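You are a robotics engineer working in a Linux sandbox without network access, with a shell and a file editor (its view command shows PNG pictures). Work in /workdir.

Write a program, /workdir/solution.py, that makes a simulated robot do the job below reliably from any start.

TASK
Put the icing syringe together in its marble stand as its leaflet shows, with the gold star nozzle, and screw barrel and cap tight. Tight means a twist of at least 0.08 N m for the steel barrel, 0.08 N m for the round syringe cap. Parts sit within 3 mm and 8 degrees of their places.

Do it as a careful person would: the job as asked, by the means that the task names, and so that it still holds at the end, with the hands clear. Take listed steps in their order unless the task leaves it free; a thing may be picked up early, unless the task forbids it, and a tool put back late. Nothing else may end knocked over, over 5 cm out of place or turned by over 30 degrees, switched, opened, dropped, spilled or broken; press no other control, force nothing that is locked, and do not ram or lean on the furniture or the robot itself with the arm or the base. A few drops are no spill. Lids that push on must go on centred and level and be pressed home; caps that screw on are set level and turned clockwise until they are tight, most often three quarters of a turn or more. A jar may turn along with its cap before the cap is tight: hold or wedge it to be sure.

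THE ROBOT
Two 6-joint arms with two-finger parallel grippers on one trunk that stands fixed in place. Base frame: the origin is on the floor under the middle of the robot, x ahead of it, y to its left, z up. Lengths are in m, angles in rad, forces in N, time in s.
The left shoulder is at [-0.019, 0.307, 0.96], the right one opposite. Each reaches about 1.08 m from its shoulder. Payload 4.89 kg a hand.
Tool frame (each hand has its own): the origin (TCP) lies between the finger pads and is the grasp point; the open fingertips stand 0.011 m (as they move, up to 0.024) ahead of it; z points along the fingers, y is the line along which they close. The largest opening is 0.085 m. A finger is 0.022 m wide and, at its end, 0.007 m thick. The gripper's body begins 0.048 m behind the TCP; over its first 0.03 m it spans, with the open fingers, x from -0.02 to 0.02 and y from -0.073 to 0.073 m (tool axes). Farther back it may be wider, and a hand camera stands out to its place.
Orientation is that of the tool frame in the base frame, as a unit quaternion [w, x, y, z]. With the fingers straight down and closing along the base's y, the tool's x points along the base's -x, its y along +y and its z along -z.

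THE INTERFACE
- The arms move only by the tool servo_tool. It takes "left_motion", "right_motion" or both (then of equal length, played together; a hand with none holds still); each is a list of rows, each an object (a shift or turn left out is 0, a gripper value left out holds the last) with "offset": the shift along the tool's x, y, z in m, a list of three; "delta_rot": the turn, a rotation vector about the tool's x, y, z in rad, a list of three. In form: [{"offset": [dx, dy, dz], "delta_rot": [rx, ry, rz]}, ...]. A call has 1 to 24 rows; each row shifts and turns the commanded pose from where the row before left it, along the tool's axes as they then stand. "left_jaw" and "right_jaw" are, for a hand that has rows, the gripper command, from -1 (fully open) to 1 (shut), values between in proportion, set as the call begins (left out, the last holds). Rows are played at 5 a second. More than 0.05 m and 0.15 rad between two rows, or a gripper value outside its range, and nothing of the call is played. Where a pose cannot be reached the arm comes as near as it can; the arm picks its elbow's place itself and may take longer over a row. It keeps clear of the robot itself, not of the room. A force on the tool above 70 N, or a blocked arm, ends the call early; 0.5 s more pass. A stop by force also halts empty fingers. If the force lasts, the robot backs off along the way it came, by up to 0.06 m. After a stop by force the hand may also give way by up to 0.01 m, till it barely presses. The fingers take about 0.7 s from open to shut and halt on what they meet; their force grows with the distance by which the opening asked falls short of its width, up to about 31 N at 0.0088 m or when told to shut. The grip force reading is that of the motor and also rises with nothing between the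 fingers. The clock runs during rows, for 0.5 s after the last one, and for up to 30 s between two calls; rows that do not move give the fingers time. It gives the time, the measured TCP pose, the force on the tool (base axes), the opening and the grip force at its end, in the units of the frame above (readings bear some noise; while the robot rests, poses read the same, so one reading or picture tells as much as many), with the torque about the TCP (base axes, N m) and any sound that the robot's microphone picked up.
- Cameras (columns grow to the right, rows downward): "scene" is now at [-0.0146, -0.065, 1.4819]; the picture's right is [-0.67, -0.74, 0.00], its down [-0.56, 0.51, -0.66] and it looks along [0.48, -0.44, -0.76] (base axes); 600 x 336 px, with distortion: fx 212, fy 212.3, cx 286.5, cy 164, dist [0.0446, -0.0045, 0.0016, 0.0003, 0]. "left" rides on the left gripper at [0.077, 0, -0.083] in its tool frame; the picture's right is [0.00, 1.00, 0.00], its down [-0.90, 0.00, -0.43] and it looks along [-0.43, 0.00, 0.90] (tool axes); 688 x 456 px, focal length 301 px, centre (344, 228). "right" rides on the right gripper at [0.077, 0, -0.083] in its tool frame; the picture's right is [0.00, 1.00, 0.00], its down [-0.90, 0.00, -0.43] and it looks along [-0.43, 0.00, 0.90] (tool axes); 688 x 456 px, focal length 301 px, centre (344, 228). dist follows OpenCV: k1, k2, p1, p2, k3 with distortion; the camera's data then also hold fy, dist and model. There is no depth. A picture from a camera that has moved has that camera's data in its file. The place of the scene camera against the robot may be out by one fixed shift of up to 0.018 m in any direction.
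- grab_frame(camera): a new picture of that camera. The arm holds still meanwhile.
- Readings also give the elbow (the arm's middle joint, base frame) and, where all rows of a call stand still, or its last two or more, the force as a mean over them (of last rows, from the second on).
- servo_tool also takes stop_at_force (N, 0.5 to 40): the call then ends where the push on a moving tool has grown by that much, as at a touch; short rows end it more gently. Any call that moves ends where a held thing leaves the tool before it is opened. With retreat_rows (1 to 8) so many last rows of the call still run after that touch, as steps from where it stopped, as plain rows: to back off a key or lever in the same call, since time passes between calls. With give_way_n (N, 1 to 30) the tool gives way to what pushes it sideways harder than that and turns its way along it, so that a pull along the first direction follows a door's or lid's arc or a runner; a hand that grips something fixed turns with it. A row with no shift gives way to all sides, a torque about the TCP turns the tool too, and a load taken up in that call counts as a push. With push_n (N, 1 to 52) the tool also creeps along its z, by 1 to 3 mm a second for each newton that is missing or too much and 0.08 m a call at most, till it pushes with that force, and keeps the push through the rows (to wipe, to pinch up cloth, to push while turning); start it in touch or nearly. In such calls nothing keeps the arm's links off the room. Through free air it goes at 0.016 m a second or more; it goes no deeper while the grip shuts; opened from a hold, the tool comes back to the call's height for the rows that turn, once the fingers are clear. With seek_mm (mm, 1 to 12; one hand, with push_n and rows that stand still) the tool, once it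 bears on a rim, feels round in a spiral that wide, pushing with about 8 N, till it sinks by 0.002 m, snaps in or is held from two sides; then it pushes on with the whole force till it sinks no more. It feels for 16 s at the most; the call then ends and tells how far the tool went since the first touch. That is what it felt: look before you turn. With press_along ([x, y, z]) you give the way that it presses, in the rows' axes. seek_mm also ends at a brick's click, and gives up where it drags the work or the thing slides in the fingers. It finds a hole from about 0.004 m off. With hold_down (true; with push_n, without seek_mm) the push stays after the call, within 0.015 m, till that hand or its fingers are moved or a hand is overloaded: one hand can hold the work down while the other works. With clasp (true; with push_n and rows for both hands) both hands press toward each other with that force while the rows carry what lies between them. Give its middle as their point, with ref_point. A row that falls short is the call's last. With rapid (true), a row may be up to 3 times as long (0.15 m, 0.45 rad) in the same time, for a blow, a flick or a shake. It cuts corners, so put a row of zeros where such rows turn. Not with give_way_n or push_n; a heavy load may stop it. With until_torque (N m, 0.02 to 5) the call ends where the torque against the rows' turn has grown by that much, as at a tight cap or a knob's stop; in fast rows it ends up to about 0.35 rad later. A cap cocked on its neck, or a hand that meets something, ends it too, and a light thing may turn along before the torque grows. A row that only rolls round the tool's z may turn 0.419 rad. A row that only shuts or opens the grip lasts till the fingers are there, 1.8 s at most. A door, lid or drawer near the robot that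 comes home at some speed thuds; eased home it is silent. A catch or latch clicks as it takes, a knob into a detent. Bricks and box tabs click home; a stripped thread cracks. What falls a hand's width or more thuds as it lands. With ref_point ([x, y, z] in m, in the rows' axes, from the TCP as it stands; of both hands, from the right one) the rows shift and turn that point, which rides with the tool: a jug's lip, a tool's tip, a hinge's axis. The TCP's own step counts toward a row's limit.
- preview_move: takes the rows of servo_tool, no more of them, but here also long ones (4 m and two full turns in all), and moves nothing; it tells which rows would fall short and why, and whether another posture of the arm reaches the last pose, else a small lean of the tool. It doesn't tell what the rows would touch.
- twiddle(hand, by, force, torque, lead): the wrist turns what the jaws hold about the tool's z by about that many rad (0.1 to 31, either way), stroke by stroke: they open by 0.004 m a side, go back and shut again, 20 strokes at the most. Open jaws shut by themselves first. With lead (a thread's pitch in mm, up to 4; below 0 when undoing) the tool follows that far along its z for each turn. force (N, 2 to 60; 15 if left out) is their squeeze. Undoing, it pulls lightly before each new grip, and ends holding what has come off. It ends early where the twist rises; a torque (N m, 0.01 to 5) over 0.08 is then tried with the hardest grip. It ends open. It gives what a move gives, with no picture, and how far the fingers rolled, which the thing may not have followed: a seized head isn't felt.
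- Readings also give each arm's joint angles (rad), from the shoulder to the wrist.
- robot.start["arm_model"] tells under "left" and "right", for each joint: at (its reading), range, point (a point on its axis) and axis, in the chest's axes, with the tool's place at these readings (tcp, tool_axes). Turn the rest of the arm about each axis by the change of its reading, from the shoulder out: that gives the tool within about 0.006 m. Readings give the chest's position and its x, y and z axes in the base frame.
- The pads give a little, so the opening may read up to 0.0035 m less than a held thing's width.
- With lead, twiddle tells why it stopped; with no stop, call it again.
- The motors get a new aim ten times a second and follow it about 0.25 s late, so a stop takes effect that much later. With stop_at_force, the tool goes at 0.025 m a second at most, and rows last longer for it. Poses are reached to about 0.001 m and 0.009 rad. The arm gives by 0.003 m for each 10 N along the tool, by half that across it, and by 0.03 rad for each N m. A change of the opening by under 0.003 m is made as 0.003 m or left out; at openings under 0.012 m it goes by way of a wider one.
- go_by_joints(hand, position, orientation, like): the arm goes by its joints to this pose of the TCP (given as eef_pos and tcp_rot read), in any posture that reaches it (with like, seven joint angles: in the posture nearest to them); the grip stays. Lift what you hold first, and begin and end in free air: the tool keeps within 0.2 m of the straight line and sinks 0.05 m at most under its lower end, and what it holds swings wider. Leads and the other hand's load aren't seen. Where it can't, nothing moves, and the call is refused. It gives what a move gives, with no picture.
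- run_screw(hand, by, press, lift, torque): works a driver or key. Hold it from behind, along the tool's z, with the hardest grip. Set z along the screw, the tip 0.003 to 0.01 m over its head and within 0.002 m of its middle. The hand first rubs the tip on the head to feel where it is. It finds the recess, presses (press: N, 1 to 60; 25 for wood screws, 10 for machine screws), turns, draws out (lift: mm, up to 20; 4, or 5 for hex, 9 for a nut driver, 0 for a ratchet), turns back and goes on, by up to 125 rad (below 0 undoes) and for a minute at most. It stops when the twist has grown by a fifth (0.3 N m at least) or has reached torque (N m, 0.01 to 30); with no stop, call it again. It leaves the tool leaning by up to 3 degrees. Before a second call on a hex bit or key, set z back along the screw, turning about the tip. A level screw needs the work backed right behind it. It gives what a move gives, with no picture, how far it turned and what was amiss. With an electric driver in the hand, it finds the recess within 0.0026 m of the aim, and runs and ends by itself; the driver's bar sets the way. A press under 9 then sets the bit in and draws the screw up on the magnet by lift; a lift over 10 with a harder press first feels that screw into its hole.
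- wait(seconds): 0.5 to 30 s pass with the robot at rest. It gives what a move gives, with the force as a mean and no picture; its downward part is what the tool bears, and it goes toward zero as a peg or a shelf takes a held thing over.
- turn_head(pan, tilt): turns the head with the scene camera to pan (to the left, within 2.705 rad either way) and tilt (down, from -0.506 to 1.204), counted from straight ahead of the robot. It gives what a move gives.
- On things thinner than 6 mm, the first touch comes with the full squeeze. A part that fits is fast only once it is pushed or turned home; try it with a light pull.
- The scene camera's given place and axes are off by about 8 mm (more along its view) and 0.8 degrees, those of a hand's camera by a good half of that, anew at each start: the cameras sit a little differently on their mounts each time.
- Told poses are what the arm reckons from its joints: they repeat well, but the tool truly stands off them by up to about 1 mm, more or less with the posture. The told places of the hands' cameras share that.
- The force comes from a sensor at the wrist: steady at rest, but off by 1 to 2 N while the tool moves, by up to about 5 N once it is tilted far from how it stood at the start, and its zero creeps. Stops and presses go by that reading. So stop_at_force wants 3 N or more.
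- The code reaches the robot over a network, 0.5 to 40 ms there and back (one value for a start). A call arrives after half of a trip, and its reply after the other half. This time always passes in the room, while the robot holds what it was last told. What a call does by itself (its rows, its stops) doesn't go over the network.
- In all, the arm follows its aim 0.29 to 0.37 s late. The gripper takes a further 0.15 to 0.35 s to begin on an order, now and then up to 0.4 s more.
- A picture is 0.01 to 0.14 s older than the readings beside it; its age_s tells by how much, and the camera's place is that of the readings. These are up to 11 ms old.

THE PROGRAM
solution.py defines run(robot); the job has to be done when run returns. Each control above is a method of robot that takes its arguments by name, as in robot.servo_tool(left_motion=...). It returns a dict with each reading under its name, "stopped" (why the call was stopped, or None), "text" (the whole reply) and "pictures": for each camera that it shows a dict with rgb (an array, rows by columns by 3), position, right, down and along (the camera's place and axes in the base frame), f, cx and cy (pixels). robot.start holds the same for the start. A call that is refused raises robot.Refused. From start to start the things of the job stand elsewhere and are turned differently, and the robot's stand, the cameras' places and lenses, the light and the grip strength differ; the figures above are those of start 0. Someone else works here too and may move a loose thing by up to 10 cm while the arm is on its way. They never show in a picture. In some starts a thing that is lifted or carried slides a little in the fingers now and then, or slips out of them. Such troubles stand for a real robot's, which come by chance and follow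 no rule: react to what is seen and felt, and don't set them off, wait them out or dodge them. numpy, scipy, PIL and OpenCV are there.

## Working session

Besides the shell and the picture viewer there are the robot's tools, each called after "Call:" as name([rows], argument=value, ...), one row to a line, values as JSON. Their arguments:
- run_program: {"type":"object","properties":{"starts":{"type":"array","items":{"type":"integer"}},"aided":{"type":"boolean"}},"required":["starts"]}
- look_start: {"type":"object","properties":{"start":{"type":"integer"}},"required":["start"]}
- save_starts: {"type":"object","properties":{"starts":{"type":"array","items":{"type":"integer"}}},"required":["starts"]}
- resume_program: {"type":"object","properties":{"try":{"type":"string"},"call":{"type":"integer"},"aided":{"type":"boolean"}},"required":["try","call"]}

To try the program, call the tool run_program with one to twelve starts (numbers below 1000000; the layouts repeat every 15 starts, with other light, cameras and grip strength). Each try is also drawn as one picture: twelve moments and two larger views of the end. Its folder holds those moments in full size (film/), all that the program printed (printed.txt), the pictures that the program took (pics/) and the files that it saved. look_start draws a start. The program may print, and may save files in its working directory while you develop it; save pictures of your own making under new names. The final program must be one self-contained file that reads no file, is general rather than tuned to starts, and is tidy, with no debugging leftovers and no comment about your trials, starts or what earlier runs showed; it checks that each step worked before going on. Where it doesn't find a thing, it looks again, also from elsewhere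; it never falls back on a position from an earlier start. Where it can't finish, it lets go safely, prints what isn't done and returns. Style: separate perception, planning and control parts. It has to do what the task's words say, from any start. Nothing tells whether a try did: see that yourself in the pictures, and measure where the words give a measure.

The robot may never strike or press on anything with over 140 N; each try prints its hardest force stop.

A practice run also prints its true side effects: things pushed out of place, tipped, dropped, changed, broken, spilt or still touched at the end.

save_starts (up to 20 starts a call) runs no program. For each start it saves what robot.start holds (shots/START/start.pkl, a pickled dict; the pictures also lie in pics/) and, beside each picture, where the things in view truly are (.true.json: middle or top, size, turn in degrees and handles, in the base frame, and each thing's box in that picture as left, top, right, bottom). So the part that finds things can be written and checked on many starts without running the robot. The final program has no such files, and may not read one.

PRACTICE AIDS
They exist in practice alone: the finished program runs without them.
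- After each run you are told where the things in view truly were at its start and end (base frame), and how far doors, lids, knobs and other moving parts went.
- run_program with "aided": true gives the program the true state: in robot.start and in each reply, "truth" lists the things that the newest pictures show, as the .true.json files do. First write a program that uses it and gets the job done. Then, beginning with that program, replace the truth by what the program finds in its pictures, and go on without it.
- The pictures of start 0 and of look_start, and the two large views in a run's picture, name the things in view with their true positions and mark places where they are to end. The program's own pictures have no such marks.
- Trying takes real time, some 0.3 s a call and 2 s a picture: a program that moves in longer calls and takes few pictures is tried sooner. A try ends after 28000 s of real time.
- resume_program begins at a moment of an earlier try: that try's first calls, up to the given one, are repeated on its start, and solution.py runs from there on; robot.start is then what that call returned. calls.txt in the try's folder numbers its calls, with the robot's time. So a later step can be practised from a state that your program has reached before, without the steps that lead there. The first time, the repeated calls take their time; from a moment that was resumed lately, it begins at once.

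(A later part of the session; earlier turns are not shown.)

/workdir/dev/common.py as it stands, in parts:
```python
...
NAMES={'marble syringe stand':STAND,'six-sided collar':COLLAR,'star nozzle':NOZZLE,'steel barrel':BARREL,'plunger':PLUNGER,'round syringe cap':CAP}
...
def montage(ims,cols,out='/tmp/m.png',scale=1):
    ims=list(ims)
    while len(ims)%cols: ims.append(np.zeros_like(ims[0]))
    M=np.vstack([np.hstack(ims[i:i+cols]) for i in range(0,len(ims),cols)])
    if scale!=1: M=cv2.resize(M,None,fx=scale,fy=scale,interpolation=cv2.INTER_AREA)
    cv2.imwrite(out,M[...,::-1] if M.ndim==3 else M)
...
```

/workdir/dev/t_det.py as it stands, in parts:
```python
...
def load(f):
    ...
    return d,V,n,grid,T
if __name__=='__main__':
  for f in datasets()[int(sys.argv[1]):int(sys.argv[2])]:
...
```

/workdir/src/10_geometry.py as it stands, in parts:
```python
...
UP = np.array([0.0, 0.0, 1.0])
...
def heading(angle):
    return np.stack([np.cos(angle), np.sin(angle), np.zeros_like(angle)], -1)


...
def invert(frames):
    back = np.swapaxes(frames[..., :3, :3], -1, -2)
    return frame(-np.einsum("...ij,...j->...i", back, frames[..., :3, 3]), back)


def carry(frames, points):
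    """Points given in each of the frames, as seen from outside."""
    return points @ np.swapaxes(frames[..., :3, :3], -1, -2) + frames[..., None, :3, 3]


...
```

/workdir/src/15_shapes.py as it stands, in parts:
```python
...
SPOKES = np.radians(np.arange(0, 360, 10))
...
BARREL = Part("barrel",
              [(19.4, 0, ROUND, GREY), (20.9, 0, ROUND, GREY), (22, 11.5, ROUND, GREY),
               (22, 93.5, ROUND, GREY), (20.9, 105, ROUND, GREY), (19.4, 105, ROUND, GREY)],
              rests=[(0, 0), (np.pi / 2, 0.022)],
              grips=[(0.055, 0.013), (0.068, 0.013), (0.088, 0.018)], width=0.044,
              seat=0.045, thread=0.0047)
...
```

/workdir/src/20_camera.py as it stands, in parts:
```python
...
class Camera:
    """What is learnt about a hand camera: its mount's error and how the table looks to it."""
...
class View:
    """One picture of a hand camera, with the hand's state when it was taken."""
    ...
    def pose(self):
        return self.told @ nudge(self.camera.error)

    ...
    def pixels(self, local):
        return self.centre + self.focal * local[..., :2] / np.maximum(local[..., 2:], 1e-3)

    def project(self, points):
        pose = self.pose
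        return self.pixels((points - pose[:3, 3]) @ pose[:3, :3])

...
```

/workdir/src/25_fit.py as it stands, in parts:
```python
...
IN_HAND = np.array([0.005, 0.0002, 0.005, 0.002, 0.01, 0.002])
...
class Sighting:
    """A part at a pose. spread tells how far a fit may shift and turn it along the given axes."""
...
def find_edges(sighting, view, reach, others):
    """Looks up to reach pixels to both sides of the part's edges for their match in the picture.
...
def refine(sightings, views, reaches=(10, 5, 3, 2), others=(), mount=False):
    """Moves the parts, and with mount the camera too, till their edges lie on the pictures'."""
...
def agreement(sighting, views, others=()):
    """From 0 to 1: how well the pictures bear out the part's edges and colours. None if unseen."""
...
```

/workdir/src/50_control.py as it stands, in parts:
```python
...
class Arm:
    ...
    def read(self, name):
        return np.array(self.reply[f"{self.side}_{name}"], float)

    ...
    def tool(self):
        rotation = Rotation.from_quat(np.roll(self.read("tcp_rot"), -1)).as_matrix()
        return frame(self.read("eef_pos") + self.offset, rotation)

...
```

```bash
cd /workdir && cat src/40_planning.py src/50_control.py; cat dev/debug.py
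```

```text
# ======================================================================================
# PLANNING: free space, paths, viewpoints and grasps
# ======================================================================================

APPROACH = 0.07
SPARE_GAP = 0.016
LEANS = np.radians(np.arange(-180, 180, 15))


def backed(tools, distance):
    return shifted(tools, -distance * tools[..., :3, 2])


@lru_cache
def hand_points(gap):
    """Points on the hand, with the room that each needs beside it and under it."""
    rows = []
    for number, (low, high) in enumerate(gripper_boxes(gap)):
        pad = number in (0, 1, 4, 5)
        counts = np.ceil((high - low) / (0.0115 if pad else 0.02)).astype(int)
        lattice = np.indices(counts + 1).reshape(3, -1).T
        lattice = lattice[np.any((lattice == 0) | (lattice == counts), 1)]
        room = (0.001, 0.0015) if pad else (0.005, 0.006)
        rows.append(np.column_stack([low + (high - low) * lattice / counts, np.tile(room, (len(lattice), 1))]))
    return np.concatenate(rows)


def load_points(part, in_hand):
    points = carry(in_hand, part.faces[::3, 0])
    return np.column_stack([points, np.full((len(points), 2), 0.003)])


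class Terrain:
    """What stands on the table, as a height for each cell."""
    LAYER = 0.004

    def __init__(self, grid, clutter, sightings):
        self.grid = Grid(grid.corner, grid.step / 2, grid.size * 2)
        self.heights = np.float32(grid.at(clutter, self.grid.points))
        for sighting in sightings:
            faces = carry(sighting.pose, sighting.part.faces)
            drawn = np.zeros_like(self.heights)
            for face in faces[np.argsort(faces[..., 2].max(1))]:
                cv2.fillConvexPoly(drawn, np.int32(self.grid.cells(face)[:, ::-1]), face[:, 2].max())
            self.heights = np.maximum(self.heights, drawn)
        levels = np.arange(TABLE_Z + self.LAYER, self.heights.max() + 2 * self.LAYER, self.LAYER)
        self.distances = self.grid.step * np.minimum(
            [cv2.distanceTransform(np.uint8(self.heights < level), cv2.DIST_L2, 5) - 0.5 for level in levels], 100)

    def room(self, points, beside, under):
        """How much nearer things could be to each point, sideways; negative where they touch."""
        i, j = np.moveaxis(self.grid.cells(points), -1, 0)
        lowest = points[..., 2] - under
        layers = np.clip(((lowest - TABLE_Z) / self.LAYER).astype(int), 0, len(self.distances) - 1)
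        return np.where(lowest < self.heights[i, j], -1, self.distances[layers, i, j] - beside)

    def clearance(self, kinematics, tools, points):
        """The least room round the arm and the given points of the hand, at each tool frame."""
        joints, allowed, links = kinematics.solve(tools)
        chain = np.concatenate([links, backed(tools, 0.18)[:, None, :3, 3]], 1)
        arm = np.concatenate([chain[:, :-1] + share * np.diff(chain, axis=1) for share in (0.25, 0.5, 0.75, 1)], 1)
        allowed &= np.linalg.norm((chain[:, 1:] - kinematics.base)[..., :2], axis=-1).min(1) > 0.24
        least = np.where(allowed, self.room(arm, 0.06, 0.06).min(1), -1)
        free = least >= 0
        least[free] = np.minimum(least[free], self.room(carry(tools[free], points[:, :3]), *points[:, 3:].T).min(1))
        return least


def routes(kinematics, terrain, start, goal, points, air):
    """Free ways between two tool frames, as lists of corners; the lowest ways come first."""
    def is_free(corners, drop, room):
        path = kinematics.path(corners)
        smooth = np.abs(np.diff(kinematics.solve(path)[0], axis=0)).max() < 0.35
        return smooth and terrain.clearance(kinematics, path[1:], points + [0, 0, 0, 0, drop]).min() >= room

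    def raised(tool, level, inward):
        return shifted(tool, max(level - tool[2, 3], 0) * UP + inward * unit((kinematics.base - tool[:3, 3]) * [1, 1, 0]))

    def upright(tool):
        return frame(tool[:3, 3], tool_rotation(tool_angles(tool[:3, :3])[0]))

    for caution in (1, 0.4):
        for rise, inward, level_hand in itertools.product(
                (0, 0.015, 0.03, 0.05, 0.075, 0.1, 0.13, 0.17, 0.22, 0.28), (0, 0.06, 0.13, -0.08), (False, True)):
            first, last = (raised(tool, min(start[2, 3], goal[2, 3]) + rise, inward) for tool in (start, goal))
            middle = [first, upright(first), upright(last), last] if level_hand else [first, last]
            if is_free(middle, caution * air, caution * 0.015) and is_free([start, *middle, goal], 0, 0):
                yield [*middle, goal]


def awkwardness(kinematics, tools):
    """A cost for leaning hands, a stretched arm and a wrist near its limits."""
    joints = kinematics.solve(tools)[0]
    lean = np.arccos(np.clip(-tools[..., 2, 2], -1, 1))
    return (0.5 * lean + 0.5 * lean ** 2 + 2 * np.abs(tools[..., 2, 1]) + ramp(joints[..., 2], 0.65, 0.3)
            + ramp(np.abs(joints[..., 4] - np.pi / 2), 0.8, 1.2) + 0.03 * (joints[..., 5] - joints[..., 0]) ** 2)


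def viewpoints(kinematics, terrain, mount, gap, target, directions, distances):
    """Free tool frames from which the camera sees the target well, the handiest first."""
    directions = unit(np.reshape(directions, (-1, 3)))
    rolls = np.radians(np.arange(0, 360, 20))
    direction, distance, roll = (axis.ravel() for axis in np.meshgrid(np.arange(len(directions)), distances, rolls))
    along = -directions[direction]
    right = unit(np.cross(along, [1, 0, 0.01]))
    aimed = np.stack([right, np.cross(along, right), along], -1) @ yawed(roll) @ turn([-0.15, 0, 0])
    tools = frame(target - distance[:, None] * along, aimed) @ invert(mount)
    sight = target - np.linspace(0.03, 0.15, 13)[:, None] * along[:, None]
    room = terrain.clearance(kinematics, tools, hand_points(gap) + [0, 0, 0, 0, 0.02])
    good = (room > 0.015) & (terrain.room(sight, 0.012, 0).min(1) > 0)
    cost = awkwardness(kinematics, tools) + 10 * distance + 0.1 * direction
    return tools[good][np.argsort(cost[good])]


@lru_cache
def grasp_frames(part):
    """Tool frames in the part's frame by grip, lean and spin, and which grips and leans fit the hand."""
    spins = np.arange(0, 2 * np.pi - 0.01, part.spin_period or np.radians(15))
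    rotations = tool_rotation(spins, 0.0, LEANS[:, None])
    frames = np.array([backed(frame(height * UP, rotations), tip_reach(part.width) - depth)
                       for height, depth in part.grips])
    boxes = np.delete(gripper_boxes(part.width), [0, 1, 2, 4, 5, 6], 0)
    points = carry(invert(frames[:, :, 0]), part.faces[:, 0])[..., None, :]
    return frames, ~np.any(np.all((points > boxes[:, 0] - 0.003) & (points < boxes[:, 1] + 0.003), -1), (-1, -2))


def grasp_options(arms, terrain, part, pose, fall=0.0, rise=0.03):
    """Costs and tool frames, by arm, grip, lean and spin, for taking or leaving the part at a pose.

    The part may be held up to fall above the pose, and must be free to go straight up by rise.
    """
    frames, fits = grasp_frames(part)
    tools = pose @ frames
    shut, opened = hand_points(part.width), hand_points(part.width + SPARE_GAP)
    tips = carry(tools, shut[shut[:, 2] > 0.01, :3])
    lift = np.maximum(terrain.grid.at(terrain.heights, tips) + 0.002 - tips[..., 2], 0).max(-1)
    possible = fits[..., None] & (tools[..., 2, 2] < 0.01) & (lift <= fall + 0.0004)
    tools = shifted(tools, lift[..., None] * UP)
    costs = np.full((len(arms), *possible.shape), np.inf)
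    for cost, arm in zip(costs, arms):
        room = np.where(possible, np.inf, -1)
        for moved, points in ((tools, opened), (backed(tools, APPROACH), opened), (shifted(tools, rise * UP), shut),
                              (backed(tools, APPROACH / 2), opened)):
            free = room > 0.001
            room[free] = np.minimum(room[free], terrain.clearance(arm.kinematics, moved[free], points))
        free = room > 0.001
        cost[free] = (awkwardness(arm.kinematics, tools[free]) + 1.5 * ramp(room[free], 0.02, 0) ** 2
                      + 30 * lift[free] + 0.3 * np.nonzero(free)[0])
    return costs, tools


@dataclass
class Transfer:
    """One carry: the arm, the tool's frames at both ends, and where the part is to be left."""
    arm: object
    take: np.ndarray
    leave: np.ndarray
    target: np.ndarray
    final: bool


def spare_poses(terrain, bare, part, around):
    """Ways to lay the part down on free table, for a change of grip."""
    grid, poses, taken = terrain.grid, [], []
    room = np.minimum(terrain.distances[1], grid.step * ndimage.distance_transform_edt(bare))
    merit = np.minimum(room, 0.09) - 0.15 * np.linalg.norm(grid.points - around[:2], axis=-1)
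    for _ in range(3):
        taken.append(grid.points[np.unravel_index(merit.argmax(), merit.shape)])
        merit[np.linalg.norm(grid.points - taken[-1], axis=-1) < 0.1] = -1
    for spot, (rest, (tilt, _)) in itertools.product(taken, enumerate(part.rests)):
        for yaw in np.arange(0, 2 * np.pi, np.pi / 4) if tilt % np.pi else [0.0]:
            pose = part.resting(rest, [*spot, 0], yaw)
            steady = part is not NOZZLE or rest != 0
            if steady and grid.at(room, carry(pose, part.centres)).min() > 0.02:
                poses.append(pose)
    return poses


def transfers(arms, terrain, bare, part, source, seat, rise):
    """First carries that bring the part nearer to its seat, the best first.

    If no one grip suits both ends, the part is laid down on the way, twice at the most.
    """
    def ranked(ends, final):
        totals = np.array([take_costs[..., None] + (costs + onward[..., None])[..., None, :]
                           for _, costs, _, onward in ends])
        for end, arm, grip, lean, first, last in zip(*np.unravel_index(np.argsort(totals, None)[:400], totals.shape)):
            if np.isfinite(totals[end, arm, grip, lean, first, last]):
                pose, _, tools, _ = ends[end]
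                yield Transfer(arms[arm], take_tools[grip, lean, first], tools[grip, lean, last], pose, final)

    take_costs, take_tools = grasp_options(arms, terrain, part, source)
    seat_costs, seat_tools = grasp_options(arms, terrain, part, seat, part.fall, rise)
    onward = seat_costs.min(-1)
    yield from ranked([(seat, seat_costs, seat_tools, np.zeros_like(onward))], True)
    around = (part.middle(seat) + arms[0].kinematics.base * 0.4) / 1.4
    stops = [(pose, *grasp_options(arms, terrain, part, pose)) for pose in spare_poses(terrain, bare, part, around)]
    for _ in range(2 if stops else 0):
        values = [np.min(costs.min(-1) + onward) for _, costs, _ in stops]
        yield from ranked([(*stop, np.full_like(onward, value)) for stop, value in zip(stops, values)], False)
        onward = np.min([costs.min(-1) + value for (_, costs, _), value in zip(stops, values)], 0)


# ======================================================================================
# CONTROL: moving, gripping and feeling with one arm
# ======================================================================================

ROWS_PER_CALL = 24
THREAD_LEAD = 0.003 / (2 * np.pi)
SNUG, TIGHT = 0.06, 0.2


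class Mishap(Exception):
    """A step went otherwise than planned; the job looks again and tries anew."""


def rows_through(frames):
    steps = invert(frames[:-1]) @ frames[1:]
    turns = Rotation.from_matrix(steps[:, :3, :3]).as_rotvec()
    return [{"offset": step[:3, 3].tolist(), "delta_rot": rotation.tolist()} for step, rotation in zip(steps, turns)]


class Arm:
    def __init__(self, robot, side):
        self.robot, self.side, self.reply = robot, side, robot.start
        self.kinematics, self.camera = Kinematics(robot.start, side), Camera()
        self.offset, self.mount, self.calibrated = np.zeros(3), None, False
        self.holding = None

    def read(self, name):
        return np.array(self.reply[f"{self.side}_{name}"], float)

    @property
    def tool(self):
        rotation = Rotation.from_quat(np.roll(self.read("tcp_rot"), -1)).as_matrix()
        return frame(self.read("eef_pos") + self.offset, rotation)

    @property
    def gap(self):
        return float(self.read("finger_gap"))

    @property
    def twist(self):
        """The torque that resists a clockwise turn about the fingers' direction."""
        return -self.read("moment") @ self.tool[:3, 2]

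    def look(self):
        view = View(self.robot.grab_frame(camera=self.side)["pictures"][self.side], self.camera, self.tool, self.gap)
        self.mount = invert(view.tool) @ view.pose
        return view

    def servo(self, rows, gap=None, **options):
        """Plays one call. Tells whether the touch or twist asked for has ended it."""
        options[f"{self.side}_motion"] = rows
        if gap is not None:
            options[f"{self.side}_jaw"] = float(np.clip(1 - 2 * gap / FULL_GAP, -1, 1))
        try:
            self.reply = self.robot.servo_tool(**options)
        except self.robot.Refused as refusal:
            raise Mishap(f"a move was refused: {refusal}") from refusal
        stop = self.reply["stopped"]
        if self.holding and self.gap < self.holding.width - 0.006:
            part, self.holding = self.holding, None
            raise Mishap(f"the {part.name} slipped out of the fingers")
        if stop and "as was asked" not in stop:
            raise Mishap(f"a move was stopped: {stop}")
        return bool(stop)

    def play(self, frames, gap=None, **options):
        for first in range(0, len(frames), ROWS_PER_CALL):
            if self.servo(rows_through(np.array([self.tool, *frames[first:first + ROWS_PER_CALL]])), gap, **options):
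                return True
        return False

    def can_follow(self, corners):
        """Asks the robot whether it would keep clear of itself on the way through these frames."""
        path = self.kinematics.path([self.tool, *corners], 0.04, 0.13)
        picks = np.unique(np.linspace(0, len(path) - 1, ROWS_PER_CALL + 1).round().astype(int))
        try:
            preview = self.robot.preview_move(**{f"{self.side}_motion": rows_through(path[picks])})
        except self.robot.Refused:
            return False
        return "short" not in preview["text"]

    def move(self, *corners, gap=None):
        """Goes through the frames, with a pause in each, and checks that it has arrived."""
        frames, last = [], self.tool
        for corner in corners:
            if max(difference(last, corner)) > 0.002 or corner is corners[-1]:
                frames += [*self.kinematics.path([last, corner], 0.03 if self.holding else 0.04, 0.13)[1:], corner]
                last = corner
        self.play(frames, gap)
        distance, angle = difference(self.tool, corners[-1])
        if distance > 0.006 or angle > 0.04:
            raise Mishap("the hand did not arrive")

    def feel(self, goal, force=5.0):
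        """Goes slowly toward the frame. Tells whether it touched something first."""
        return self.play(self.kinematics.path([self.tool, goal], 0.004, 0.03)[1:], stop_at_force=force)

    def seek(self, width=4.0, force=8.0):
        """Presses the held part down and feels round for the hole."""
        down = self.tool[:3, :3].T @ -UP
        self.servo([{}] * 3, push_n=force, seek_mm=width, press_along=down.tolist())

    def set_gap(self, gap):
        self.holding = None
        self.servo([{}] * 2, gap)

    def grip(self, part):
        self.set_gap(0.0)
        if abs(self.gap - part.width) > 0.004:
            raise Mishap(f"the fingers did not close on the {part.name}")
        self.holding = part

    def wind(self, angle, step, **options):
        """Turns clockwise and follows the thread down."""
        count = int(np.clip(np.ceil(angle / step), 1, ROWS_PER_CALL))
        step = min(step, angle / count)
        advance = 0.0 if "push_n" in options else THREAD_LEAD * step
        return self.servo([{"offset": [0, 0, advance], "delta_rot": [0, 0, step]}] * count, **options)


# ---- development wrapper (not in the final file) ----
import pickle as _pk, time as _tm, traceback as _tb
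_NAMES={'marble syringe stand':STAND,'six-sided collar':COLLAR,'star nozzle':NOZZLE,'steel barrel':BARREL,'plunger':PLUNGER,'round syringe cap':CAP}
_LOG=[]; _T={}; _VIEWS=[]; _S={'t':0,'tag':''}
def _l(*a): _LOG.append('%6.1f '%_S['t']+' '.join(str(np.round(x,1).tolist()) if isinstance(x,np.ndarray) else ('%.2f'%x if isinstance(x,float) else str(x)) for x in a))
def _err(s): return (s.middle-_T[s.part]['centre'])*1000 if s.part in _T else ''
class _R:
    def __init__(s,r): s.r=r; s.start=r.start; s.Refused=r.Refused
    def __getattr__(s,n):
        def f(**k):
            g=getattr(s.r,n)(**k)
            for t in g.get('truth') or []:
                if t['name'] in _NAMES: _T[_NAMES[t['name']]]=t
            _S['t']=g.get('time',_S['t'])
            if n=='preview_move' and ('short' in g['text'] or 'pv' not in _S): _S['pv']=1; _l('PREVIEW',{q:v for q,v in g.items() if q!='text'},g['text'][:400])
            return g
        return f
def _wrap(cls,name,after):
    old=getattr(cls,name)
    def new(self,*a,**k):
        tag=_S['tag']
        if cls is Job and name not in('track','travel'): _S['tag']=name+' '+(a[0].name if a and isinstance(a[0],Part) else '')
        try: r=old(self,*a,**k)
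        except Mishap as m:
            if not hasattr(m,'l'): m.l=1; _l('MISHAP in',_S['tag'],m,{p.name:(t['centre'],t['tilt']) for p,t in _T.items()})
            raise
        finally: _S['tag']=tag
        after(self,r,*a,**k); return r
    setattr(cls,name,new)
def _servo(s,r,rows,gap=None,**k):
    if k: _l('  servo',len(rows),k,'stop' if r else '','tcp',s.tool[:3,3]*1000,'F',s.read('wrist_force'),'tw %.3f'%s.twist,'q6 %.2f'%s.read('joint angles')[-1],'g %.1f'%(s.gap*1000),s.reply['text'][:300] if 'seek_mm' in k else '')
    elif s.holding and len(rows)==1: _l('  step tw %.3f'%s.twist,'q6 %.2f'%s.read('joint angles')[-1],'F',s.read('wrist_force'))
_wrap(Arm,'servo',_servo)
_wrap(Arm,'grip',lambda s,r,p:_l('grip',p.name,'g %.1f'%(s.gap*1000),'F',s.read('wrist_force'),'tw %.3f'%s.twist))
_wrap(Arm,'look',lambda s,v:_VIEWS.append(dict(tag=_S['tag'],pic=dict(v.picture),tool=v.tool,gap=v.gap,side=s.side,error=s.camera.error.copy(),colour=s.camera.table_colour,time=_S['t'],truth=list(_T.values()),seen={p.name:q.pose.copy() for p,q in _S['job'].seen.items()})))
_wrap(Job,'find_work',lambda s,r:_l('centre',s.centre*1000,s.arm.side))
_wrap(Job,'identify',lambda s,r,v:_l('identify',len(v.views),*[x for q in s.seen.values() for x in('|',q.part.name[-3:],float(q.score),'t%d'%np.degrees(q.tilt),_err(q))]))
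_wrap(Job,'survey',lambda s,r:_l('survey cam',s.arm.camera.error*1000,'stand',_err(s.seen[STAND]),'cpu',_tm.process_time()))
_wrap(Job,'track',lambda s,r,p,v,*a:_l('track',p.name,_S['tag'][:8],agreement(r,v,[*s.others(p),*(a[1] if a[1:] else ())]),_err(r),'at',r.middle[:2]*1000))
_wrap(Job,'sight_in_seat',lambda s,r,p,v:_l('inseat',p.name,len(v),float(r.score),'off',(r.middle-p.middle(s.seat(p)))*1000,'tilt',float(np.degrees(r.tilt)),'err',_err(r),_T.get(p,{}).get('tilt')))
_wrap(Job,'sight_in_hand',lambda s,r,p,ih,v:_l('inhand',p.name,float(r[1]),'d',(p.middle(r[0])-p.middle(ih))*1000,'rot',np.degrees(Rotation.from_matrix(r[0][:3,:3]@ih[:3,:3].T).as_rotvec()),'true',(carry(invert(v.tool),np.array([_T[p]['centre']]))[0]-p.middle(ih))*1000 if p in _T else ''))
_wrap(Job,'begin_transfer',lambda s,t,p:t and _l('TRANSFER',p.name,t.arm.side,t.final,np.degrees(tool_angles(t.take[:3,:3])),np.degrees(tool_angles(t.leave[:3,:3]))))
_wrap(Job,'lower',lambda s,r,p,t,ih:_l('lower',r,'foot-target',((s.arm.tool@ih)[:3,3]-(s.aim(p,t,ih)@ih)[:3,3])*1000,'F',s.arm.read('wrist_force')))
_wrap(Job,'read_barrel',lambda s,r:_l('barrel dir',float(s.seen[BARREL].pose[:3,2]@heading(np.radians(_T[BARREL]['yaw']))) if BARREL in _T else ''))
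_wrap(Job,'travel',lambda s,r,*a:r or _l('no way'))
for _n in('screw','pick','transfer','inspect','back_off','advance'): _wrap(Job,_n,lambda s,r,*a,_n=_n:_n=='screw' and _l('SCREWED',r))
_mc=mouth_chamfer
def mouth_chamfer(*a):
    r=_mc(*a); _l('chamfer end',a[1],float(r[0]*1000),float(r[1])); return r
_init=Job.__init__
def _i(s,r): _init(s,r); _S['job']=s
Job.__init__=_i
_run=run
def run(robot):
    try: _run(_R(robot))
    except Exception: print(_tb.format_exc()[-900:])
    _l('END cpu',_tm.process_time(),len(_VIEWS),'pictures')
    open('log.txt','w').write('\n'.join(_LOG)+'\n'); _pk.dump(dict(views=_VIEWS,start=dict(robot.start)),open('views.pkl','wb'))
```

View /workdir/runs/011_start5/film.png

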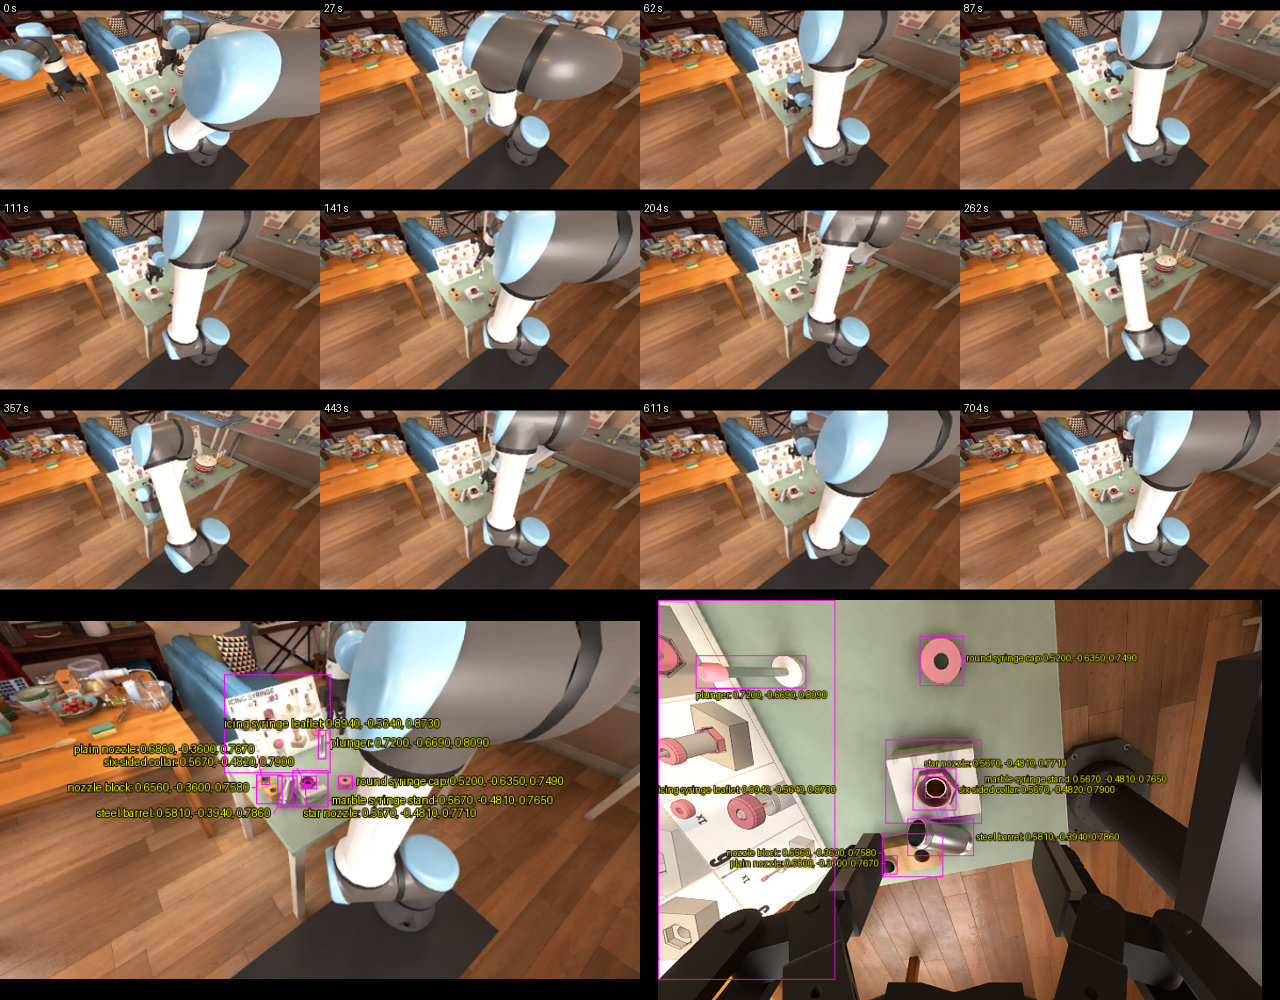

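```bash
cd /workdir && cat dev/common.py; cat dev/t_zoom.py | head -60; cat build.sh
```

```text
import pickle,glob,time,sys,os
for _f in sorted(glob.glob('/workdir/src/*.py')): exec(compile(open(_f).read(),_f,'exec'))
NAMES={'marble syringe stand':STAND,'six-sided collar':COLLAR,'star nozzle':NOZZLE,'steel barrel':BARREL,'plunger':PLUNGER,'round syringe cap':CAP}
def true_pose(t):
    p=NAMES[t['name']]; y=np.radians(t['yaw'])
    if t['tilt']<20: return shifted(frame(t['centre'],yawed(y)),[0,0,-p.length/2])
    return p.resting(1,np.array(t['centre']),y+np.pi/2)
def datasets(): return sorted(glob.glob('/workdir/runs/009_start*/data.pkl')+glob.glob('/workdir/runs/010_start*/data.pkl'))
def montage(ims,cols,out='/tmp/m.png',scale=1):
    ims=list(ims)
    while len(ims)%cols: ims.append(np.zeros_like(ims[0]))
    M=np.vstack([np.hstack(ims[i:i+cols]) for i in range(0,len(ims),cols)])
    if scale!=1: M=cv2.resize(M,None,fx=scale,fy=scale,interpolation=cv2.INTER_AREA)
    cv2.imwrite(out,M[...,::-1] if M.ndim==3 else M)
def calibrate_by_features(V):
    F=Features(V); V[0].camera.error=F.mount_error(); return F.points()
__name__='x'
exec(open('dev/t_det.py').read())
def crop(v,s,size=340,over=True,others=()):
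    P=v.project(carry(s.pose,s.part.centres)); c=(P.max(0)+P.min(0))/2; z=size/((P.max(0)-P.min(0)).max()+14)
    A=np.array([[z,0,size/2-z*c[0]],[0,z,size/2-z*c[1]]]); im=cv2.warpAffine(np.uint8(255*(v.rgb/255)**.65),A,(size,size),flags=cv2.INTER_CUBIC)
    e=find_edges(s,v,2,others)
    if over and e is not None:
        for p,o in zip((v.pixels(e[0])-c)*z+size/2,e[5]): cv2.circle(im,tuple(np.int32(p*16)),14,(0,0,255) if o else (0,255,255),-1,cv2.LINE_AA,4)
    return im
def joint(f):
    d,V,n,grid,T=load(f); S={p:Sighting(p,true_pose(t)) for p,t in T.items()}
    refine(list(S.values()),V[:n],(5,3,2,2),mount=True)
    refine(list(S.values()),V[:n+13],(3,2,2),mount=True)
    return d,V,n,S,T
if sys.argv[1:]:
  ims=[]
  for k in map(int,sys.argv[1:]):
    d,V,n,S,T=joint(datasets()[k])
    for p,s in S.items():
        nm=T[p]['name']; I=[i for i,l in enumerate(d['log']) if l['tag']==nm]
        ims.append(crop(V[I[0]],s))
    for p in(COLLAR,NOZZLE,PLUNGER,CAP,NOZZLE,COLLAR):
        I=[i for i,l in enumerate(d['log']) if l['tag']=='at '+T[p]['name']]
        ims.append(crop(V[I[0]],S[p],over=len(ims)%12<10) if I else ims[0]*0)
  montage(ims,6,scale=.95)
#!/bin/bash
cd /workdir; cat src/*.py > solution.py; for f in "$@"; do cat dev/$f.py >> solution.py; done; python3 -c "import ast;ast.parse(open('solution.py').read())" && wc -l solution.py
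```

```bash
cd /workdir && python3 -c "
import pickle
d=pickle.load(open('runs/011_start5/views.pkl','rb'))
for i,v in enumerate(d['views'][:70]): print(i,v['tag'],round(v['time'],1),round(v['gap']*1000,1),end=' | ')
"
```

```text
0 find_work  8.1 85.3 | 1 survey  14.7 85.3 | 2 survey  17.3 85.3 | 3 survey  20.4 85.3 | 4 survey  23.1 85.3 | 5 survey  24.8 85.3 | 6 survey  27.3 85.3 | 7 survey  30.2 85.3 | 8 survey  32.9 85.3 | 9 survey  50.3 70.4 | 10 survey  55.1 70.4 | 11 pick collar 58.0 67.3 | 12 pick collar 62.3 67.3 | 13 pick collar 64.5 52.1 | 14 transfer collar 68.3 52.1 | 15 inspect collar 82.6 71.3 | 16 inspect collar 87.4 71.3 | 17 pick star nozzle 93.0 45.9 | 18 pick star nozzle 97.3 45.9 | 19 pick star nozzle 99.0 30.1 | 20 transfer star nozzle 103.4 30.1 | 21 inspect star nozzle 119.1 70.1 | 22 inspect star nozzle 125.5 70.1 | 23 read_barrel  131.1 70.1 | 24 survey  140.6 85.3 | 25 survey  143.2 85.3 | 26 survey  146.3 85.3 | 27 survey  149.0 85.3 | 28 survey  150.7 85.3 | 29 survey  153.2 85.3 | 30 survey  156.1 85.3 | 31 survey  158.8 85.3 | 32 read_barrel  166.1 70.1 | 33 read_barrel  174.3 70.1 | 34 pick barrel 178.1 60.1 | 35 pick barrel 182.4 60.1 | 36 pick barrel 184.5 43.7 | 37 transfer barrel 189.9 43.7 | 38 pick barrel 199.5 60.5 | 39 survey  214.1 85.3 | 40 survey  216.8 85.3 | 41 survey  219.9 85.3 | 42 survey  222.6 85.3 | 43 survey  224.2 85.3 | 44 survey  226.7 85.3 | 45 survey  229.6 85.3 | 46 survey  232.3 85.3 | 47 read_barrel  241.3 70.4 | 48 read_barrel  248.5 70.4 | 49 pick barrel 258.0 60.5 | 50 pick barrel 262.3 60.5 | 51 pick barrel 264.4 43.1 | 52 transfer barrel 272.9 43.1 | 53 transfer barrel 294.4 43.1 | 54 transfer barrel 315.9 43.1 | 55 transfer barrel 337.4 43.1 | 56 survey  372.5 85.3 | 57 survey  375.1 85.3 | 58 survey  378.0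 85.3 | 59 survey  380.7 85.3 | 60 survey  382.4 85.3 | 61 survey  384.9 85.3 | 62 survey  387.8 85.3 | 63 survey  390.5 85.3 | 64 read_barrel  399.0 70.4 | 65 survey  414.3 85.3 | 66 survey  417.0 85.3 | 67 survey  420.1 85.3 | 68 survey  422.8 85.3 | 69 survey  424.5 85.3 | 
```

```bash
cd /workdir
cat > dev/v.py <<'E'
# viewer: python3 dev/v.py RUN i j k ... [-o] (overlay of beliefs) [-c cols] [-s scale]
import sys
exec(open('/workdir/dev/common.py').read())
def loadrun(r):
    f=r if r.endswith('.pkl') else sorted(glob.glob('/workdir/runs/%s*/views.pkl'%r))[-1]
    d=pickle.load(open(f,'rb')); V=[]
    col={v['side']:v['colour'] for v in d['views'] if v['colour'] is not None}
    return d,col
class Lazy:
    def __init__(s,r,final=False):
        s.d,s.col=loadrun(r); s.c={}; s.raw=s.d['views']; s.final=final
    def __len__(s): return len(s.raw)
    def __getitem__(s,i):
        if isinstance(i,slice): return [s[j] for j in range(len(s))[i]]
        if i not in s.c:
            v=s.raw[i]; err=v['error']
            if s.final or not err.any(): err=[w for w in s.raw if w['side']==v['side']][-1]['error']
            V=View(v['pic'],Camera(err.copy(),s.col.get(v['side'])),v['tool'],v['gap']); V.tag=v['tag']; V.time=v['time']
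            V.truth={NAMES[t['name']]:t for t in v['truth']}; P={p.name:p for p in NAMES.values()}
            V.seen={P[n]:Sighting(P[n],q) for n,q in v['seen'].items()}; s.c[i]=V
        return s.c[i]
def draw(v,sightings=(),gamma=.75,label=None):
    im=np.uint8(255*(v.rgb/255)**gamma).copy()
    for s in sightings:
        e=find_edges(s,v,2,sightings)
        if e is not None:
            for p,o in zip(v.pixels(e[0]),e[5]): cv2.circle(im,tuple(np.int32(p*16)),16,(0,0,255) if o else (0,255,255),-1,cv2.LINE_AA,4)
    if label: cv2.putText(im,label,(4,18),0,.6,(255,255,0),2)
    return im
def crop(v,s,size=340,over=True,others=(),pad=14,label=None,pts=None):
    P=v.project(carry(s.pose,s.part.centres) if pts is None else pts); c=(P.max(0)+P.min(0))/2; z=size/((P.max(0)-P.min(0)).max()+pad)
    A=np.array([[z,0,size/2-z*c[0]],[0,z,size/2-z*c[1]]]); im=cv2.warpAffine(np.uint8(255*(v.rgb/255)**.7),A,(size,size),flags=cv2.INTER_CUBIC)
    e=find_edges(s,v,2,others) if over else None
    if e is not None:
        for p,o in zip((v.pixels(e[0])-c)*z+size/2,e[5]): cv2.circle(im,tuple(np.int32(p*16)),14,(0,0,255) if o else (0,255,255),-1,cv2.LINE_AA,4)
    if label: cv2.putText(im,label,(4,16),0,.5,(255,255,0),1,cv2.LINE_AA)
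    return im
if __name__=='__main__':
    a=sys.argv[1:]; opt=lambda k,d:(lambda i:(a.pop(i),a.pop(i))[1])(a.index(k)) if k in a else d
    cols=int(opt('-c',2)); sc=float(opt('-s',1)); over='-o' in a; a=[x for x in a if x!='-o']
    L=Lazy(a[0]); montage([draw(L[int(i)],list(L[int(i)].seen.values()) if over else (),label=i+' '+L[int(i)].tag) for i in a[1:]],cols,scale=sc)
E
python3 dev/v.py 011 32 33 36 37 51 52
```

```text
(no output)
```

View /tmp/m.png

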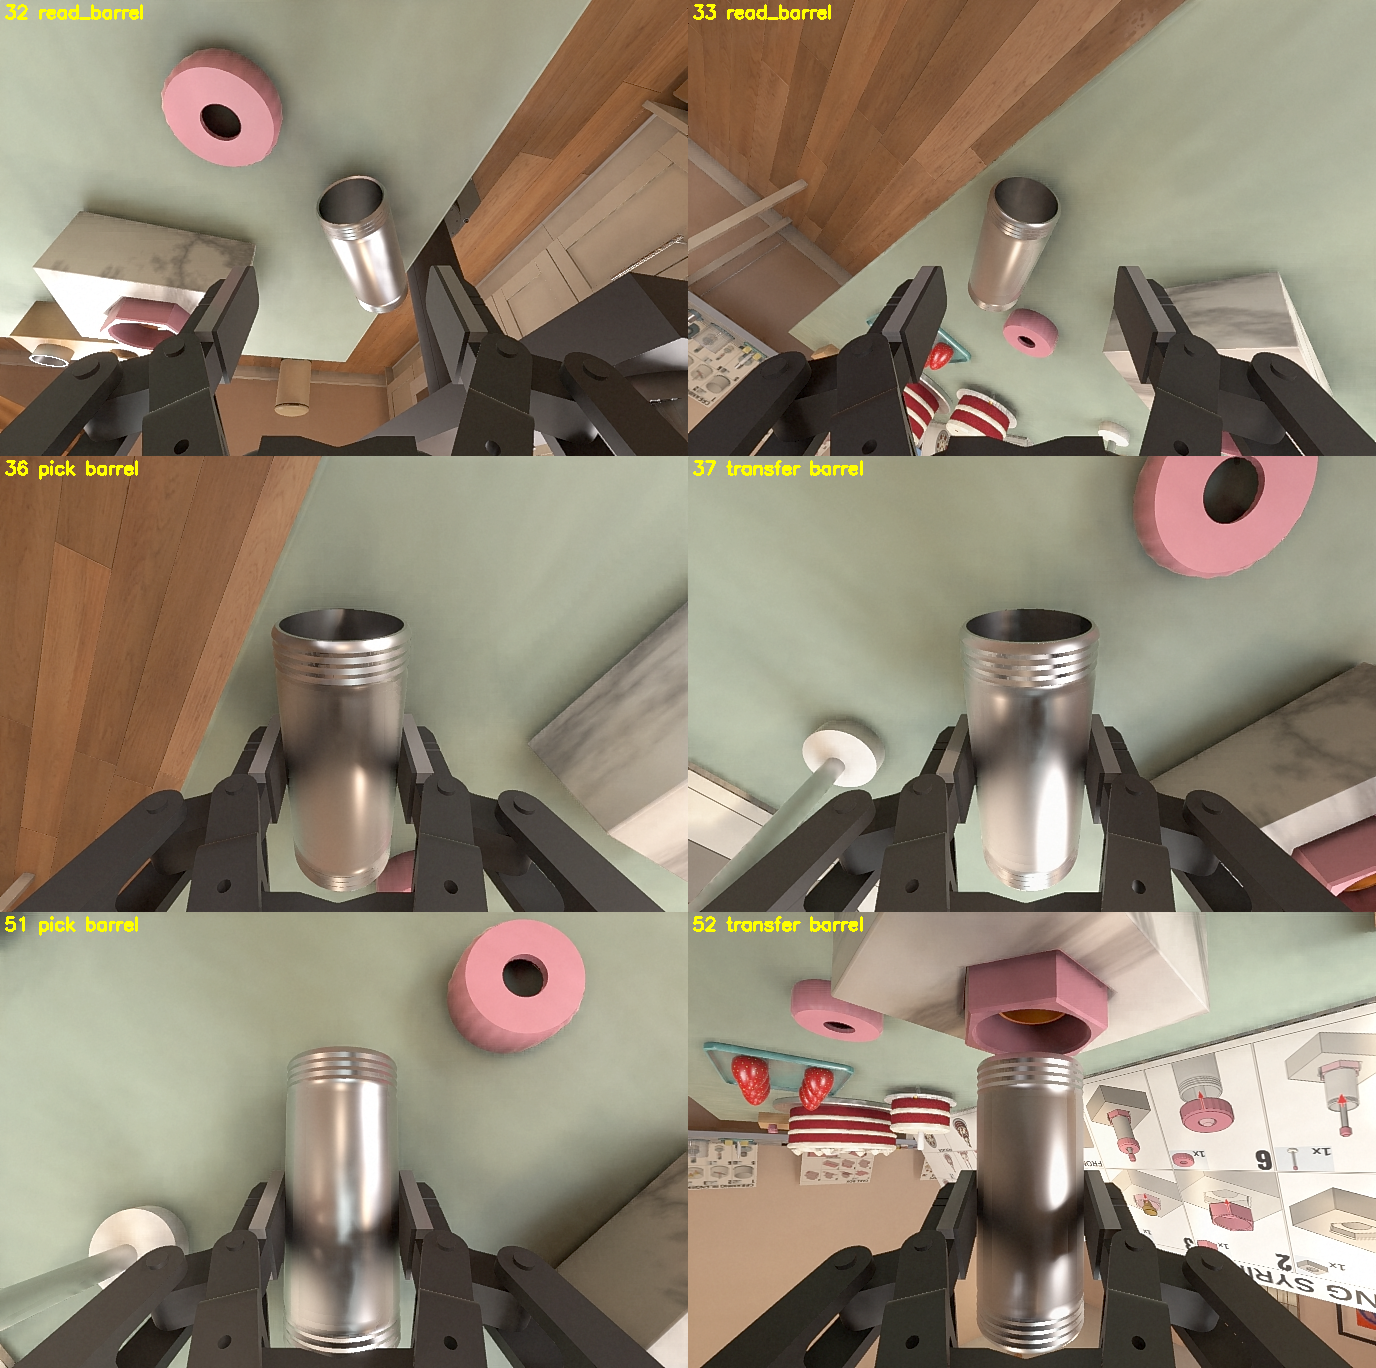

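```bash
cd /workdir && cat > dev/t1.py <<'E'
__name__='x'
exec(open('dev/v.py').read())
L=Lazy('011'); ims=[]
for i,end in((32,1),(33,0),(47,1),(48,0),(34,None),(35,None),(36,None),(37,None)):
    v=L[i]; s=v.seen[BARREL]
    if i==37: s=L[36].seen[BARREL]; s=Sighting(BARREL,v.tool@invert(L[36].tool)@s.pose)
    if end is None: end=int(v.project(carry(s.pose,np.array([[0,0,0],[0,0,.105]])))[:,1].argmin())
    ims.append(crop(v,s,400,False,pts=carry(s.pose,.024*heading(SPOKES)+end*.105*UP),label='%d end %d'%(i,end)))
montage(ims,4)
E
python3 dev/t1.py
```

```text
(no output)
```

View /tmp/m.png

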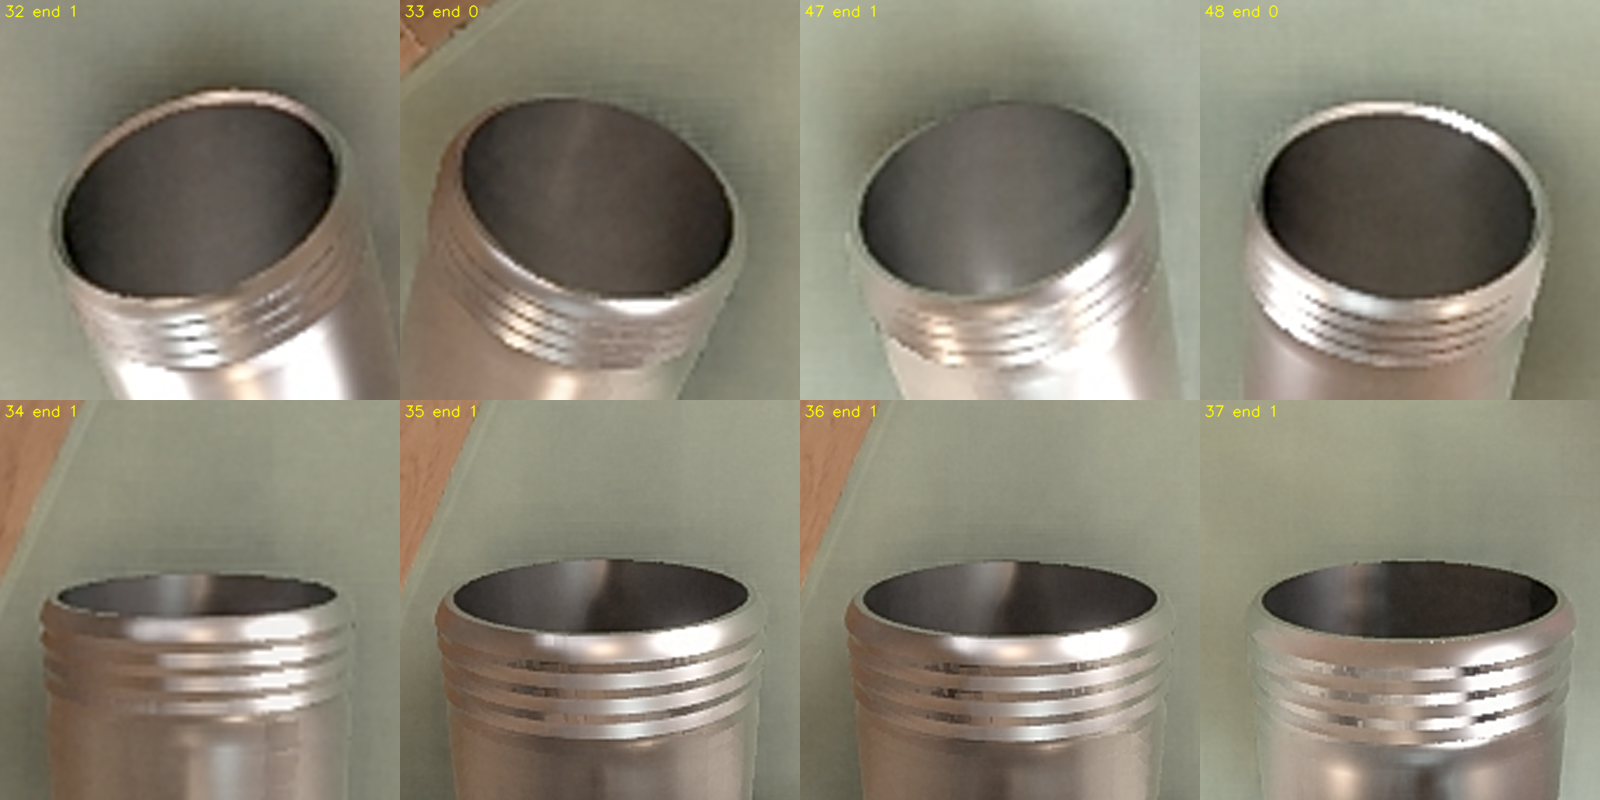

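```bash
cd /workdir && cat > dev/t1.py <<'E'
__name__='x'
exec(open('dev/v.py').read())
L=Lazy('011'); ims=[]
# unwrap the plane through the axis, facing the camera
for i,j in((52,51),(53,51),(36,36),(37,36)):
    v=L[i]; s=L[j].seen[BARREL]; s=Sighting(BARREL,v.tool@invert(L[j].tool)@s.pose,IN_HAND*[.3,1,.3,1,1,1],v.tool[:3,:3])
    refine([s],[v],(3,3,2,2))
    eye=carry(invert(s.pose),v.pose[None,:3,3])[0]; d=np.hypot(*eye[:2]); a=np.arctan2(eye[1],eye[0]); b=np.arccos(.022/d)
    print(eye*1000,agreement(s,[v]))
    z=np.arange(-.005,.110,.0001); r=np.arange(.016,.026,.0001)
    for ang in(a+b,a-b):
        P=carry(s.pose,(r[:,None,None]*heading(np.array(ang))+z[None,:,None]*UP).reshape(-1,3)).reshape(len(r),len(z),3)
        im=cv2.remap(np.uint8(255*(v.rgb/255)**.7),np.float32(v.project(P)),None,cv2.INTER_CUBIC)
        for k in range(0,106,5): cv2.line(im,(50+k*10,0),(50+k*10,6),(0,0,255))
        for k in(19,20,21,22): cv2.line(im,(20,(k-16)*10),(35,(k-16)*10),(0,0,255)); cv2.line(im,(1115,(k-16)*10),(1130,(k-16)*10),(0,0,255))
        ims.append(im)
montage(ims,1,scale=1.3)
E
python3 dev/t1.py
```

```text
[  1.6738775  120.22976792  37.56255836] 0.47518635338436
[  1.60895262 120.34976078  39.42958222] 0.3230444585379771
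[ -1.50696092  95.57905541 127.79696979] 0.5498856395552931
[ -1.57856227  96.07634729 128.98184653] 0.6138840663029062
```

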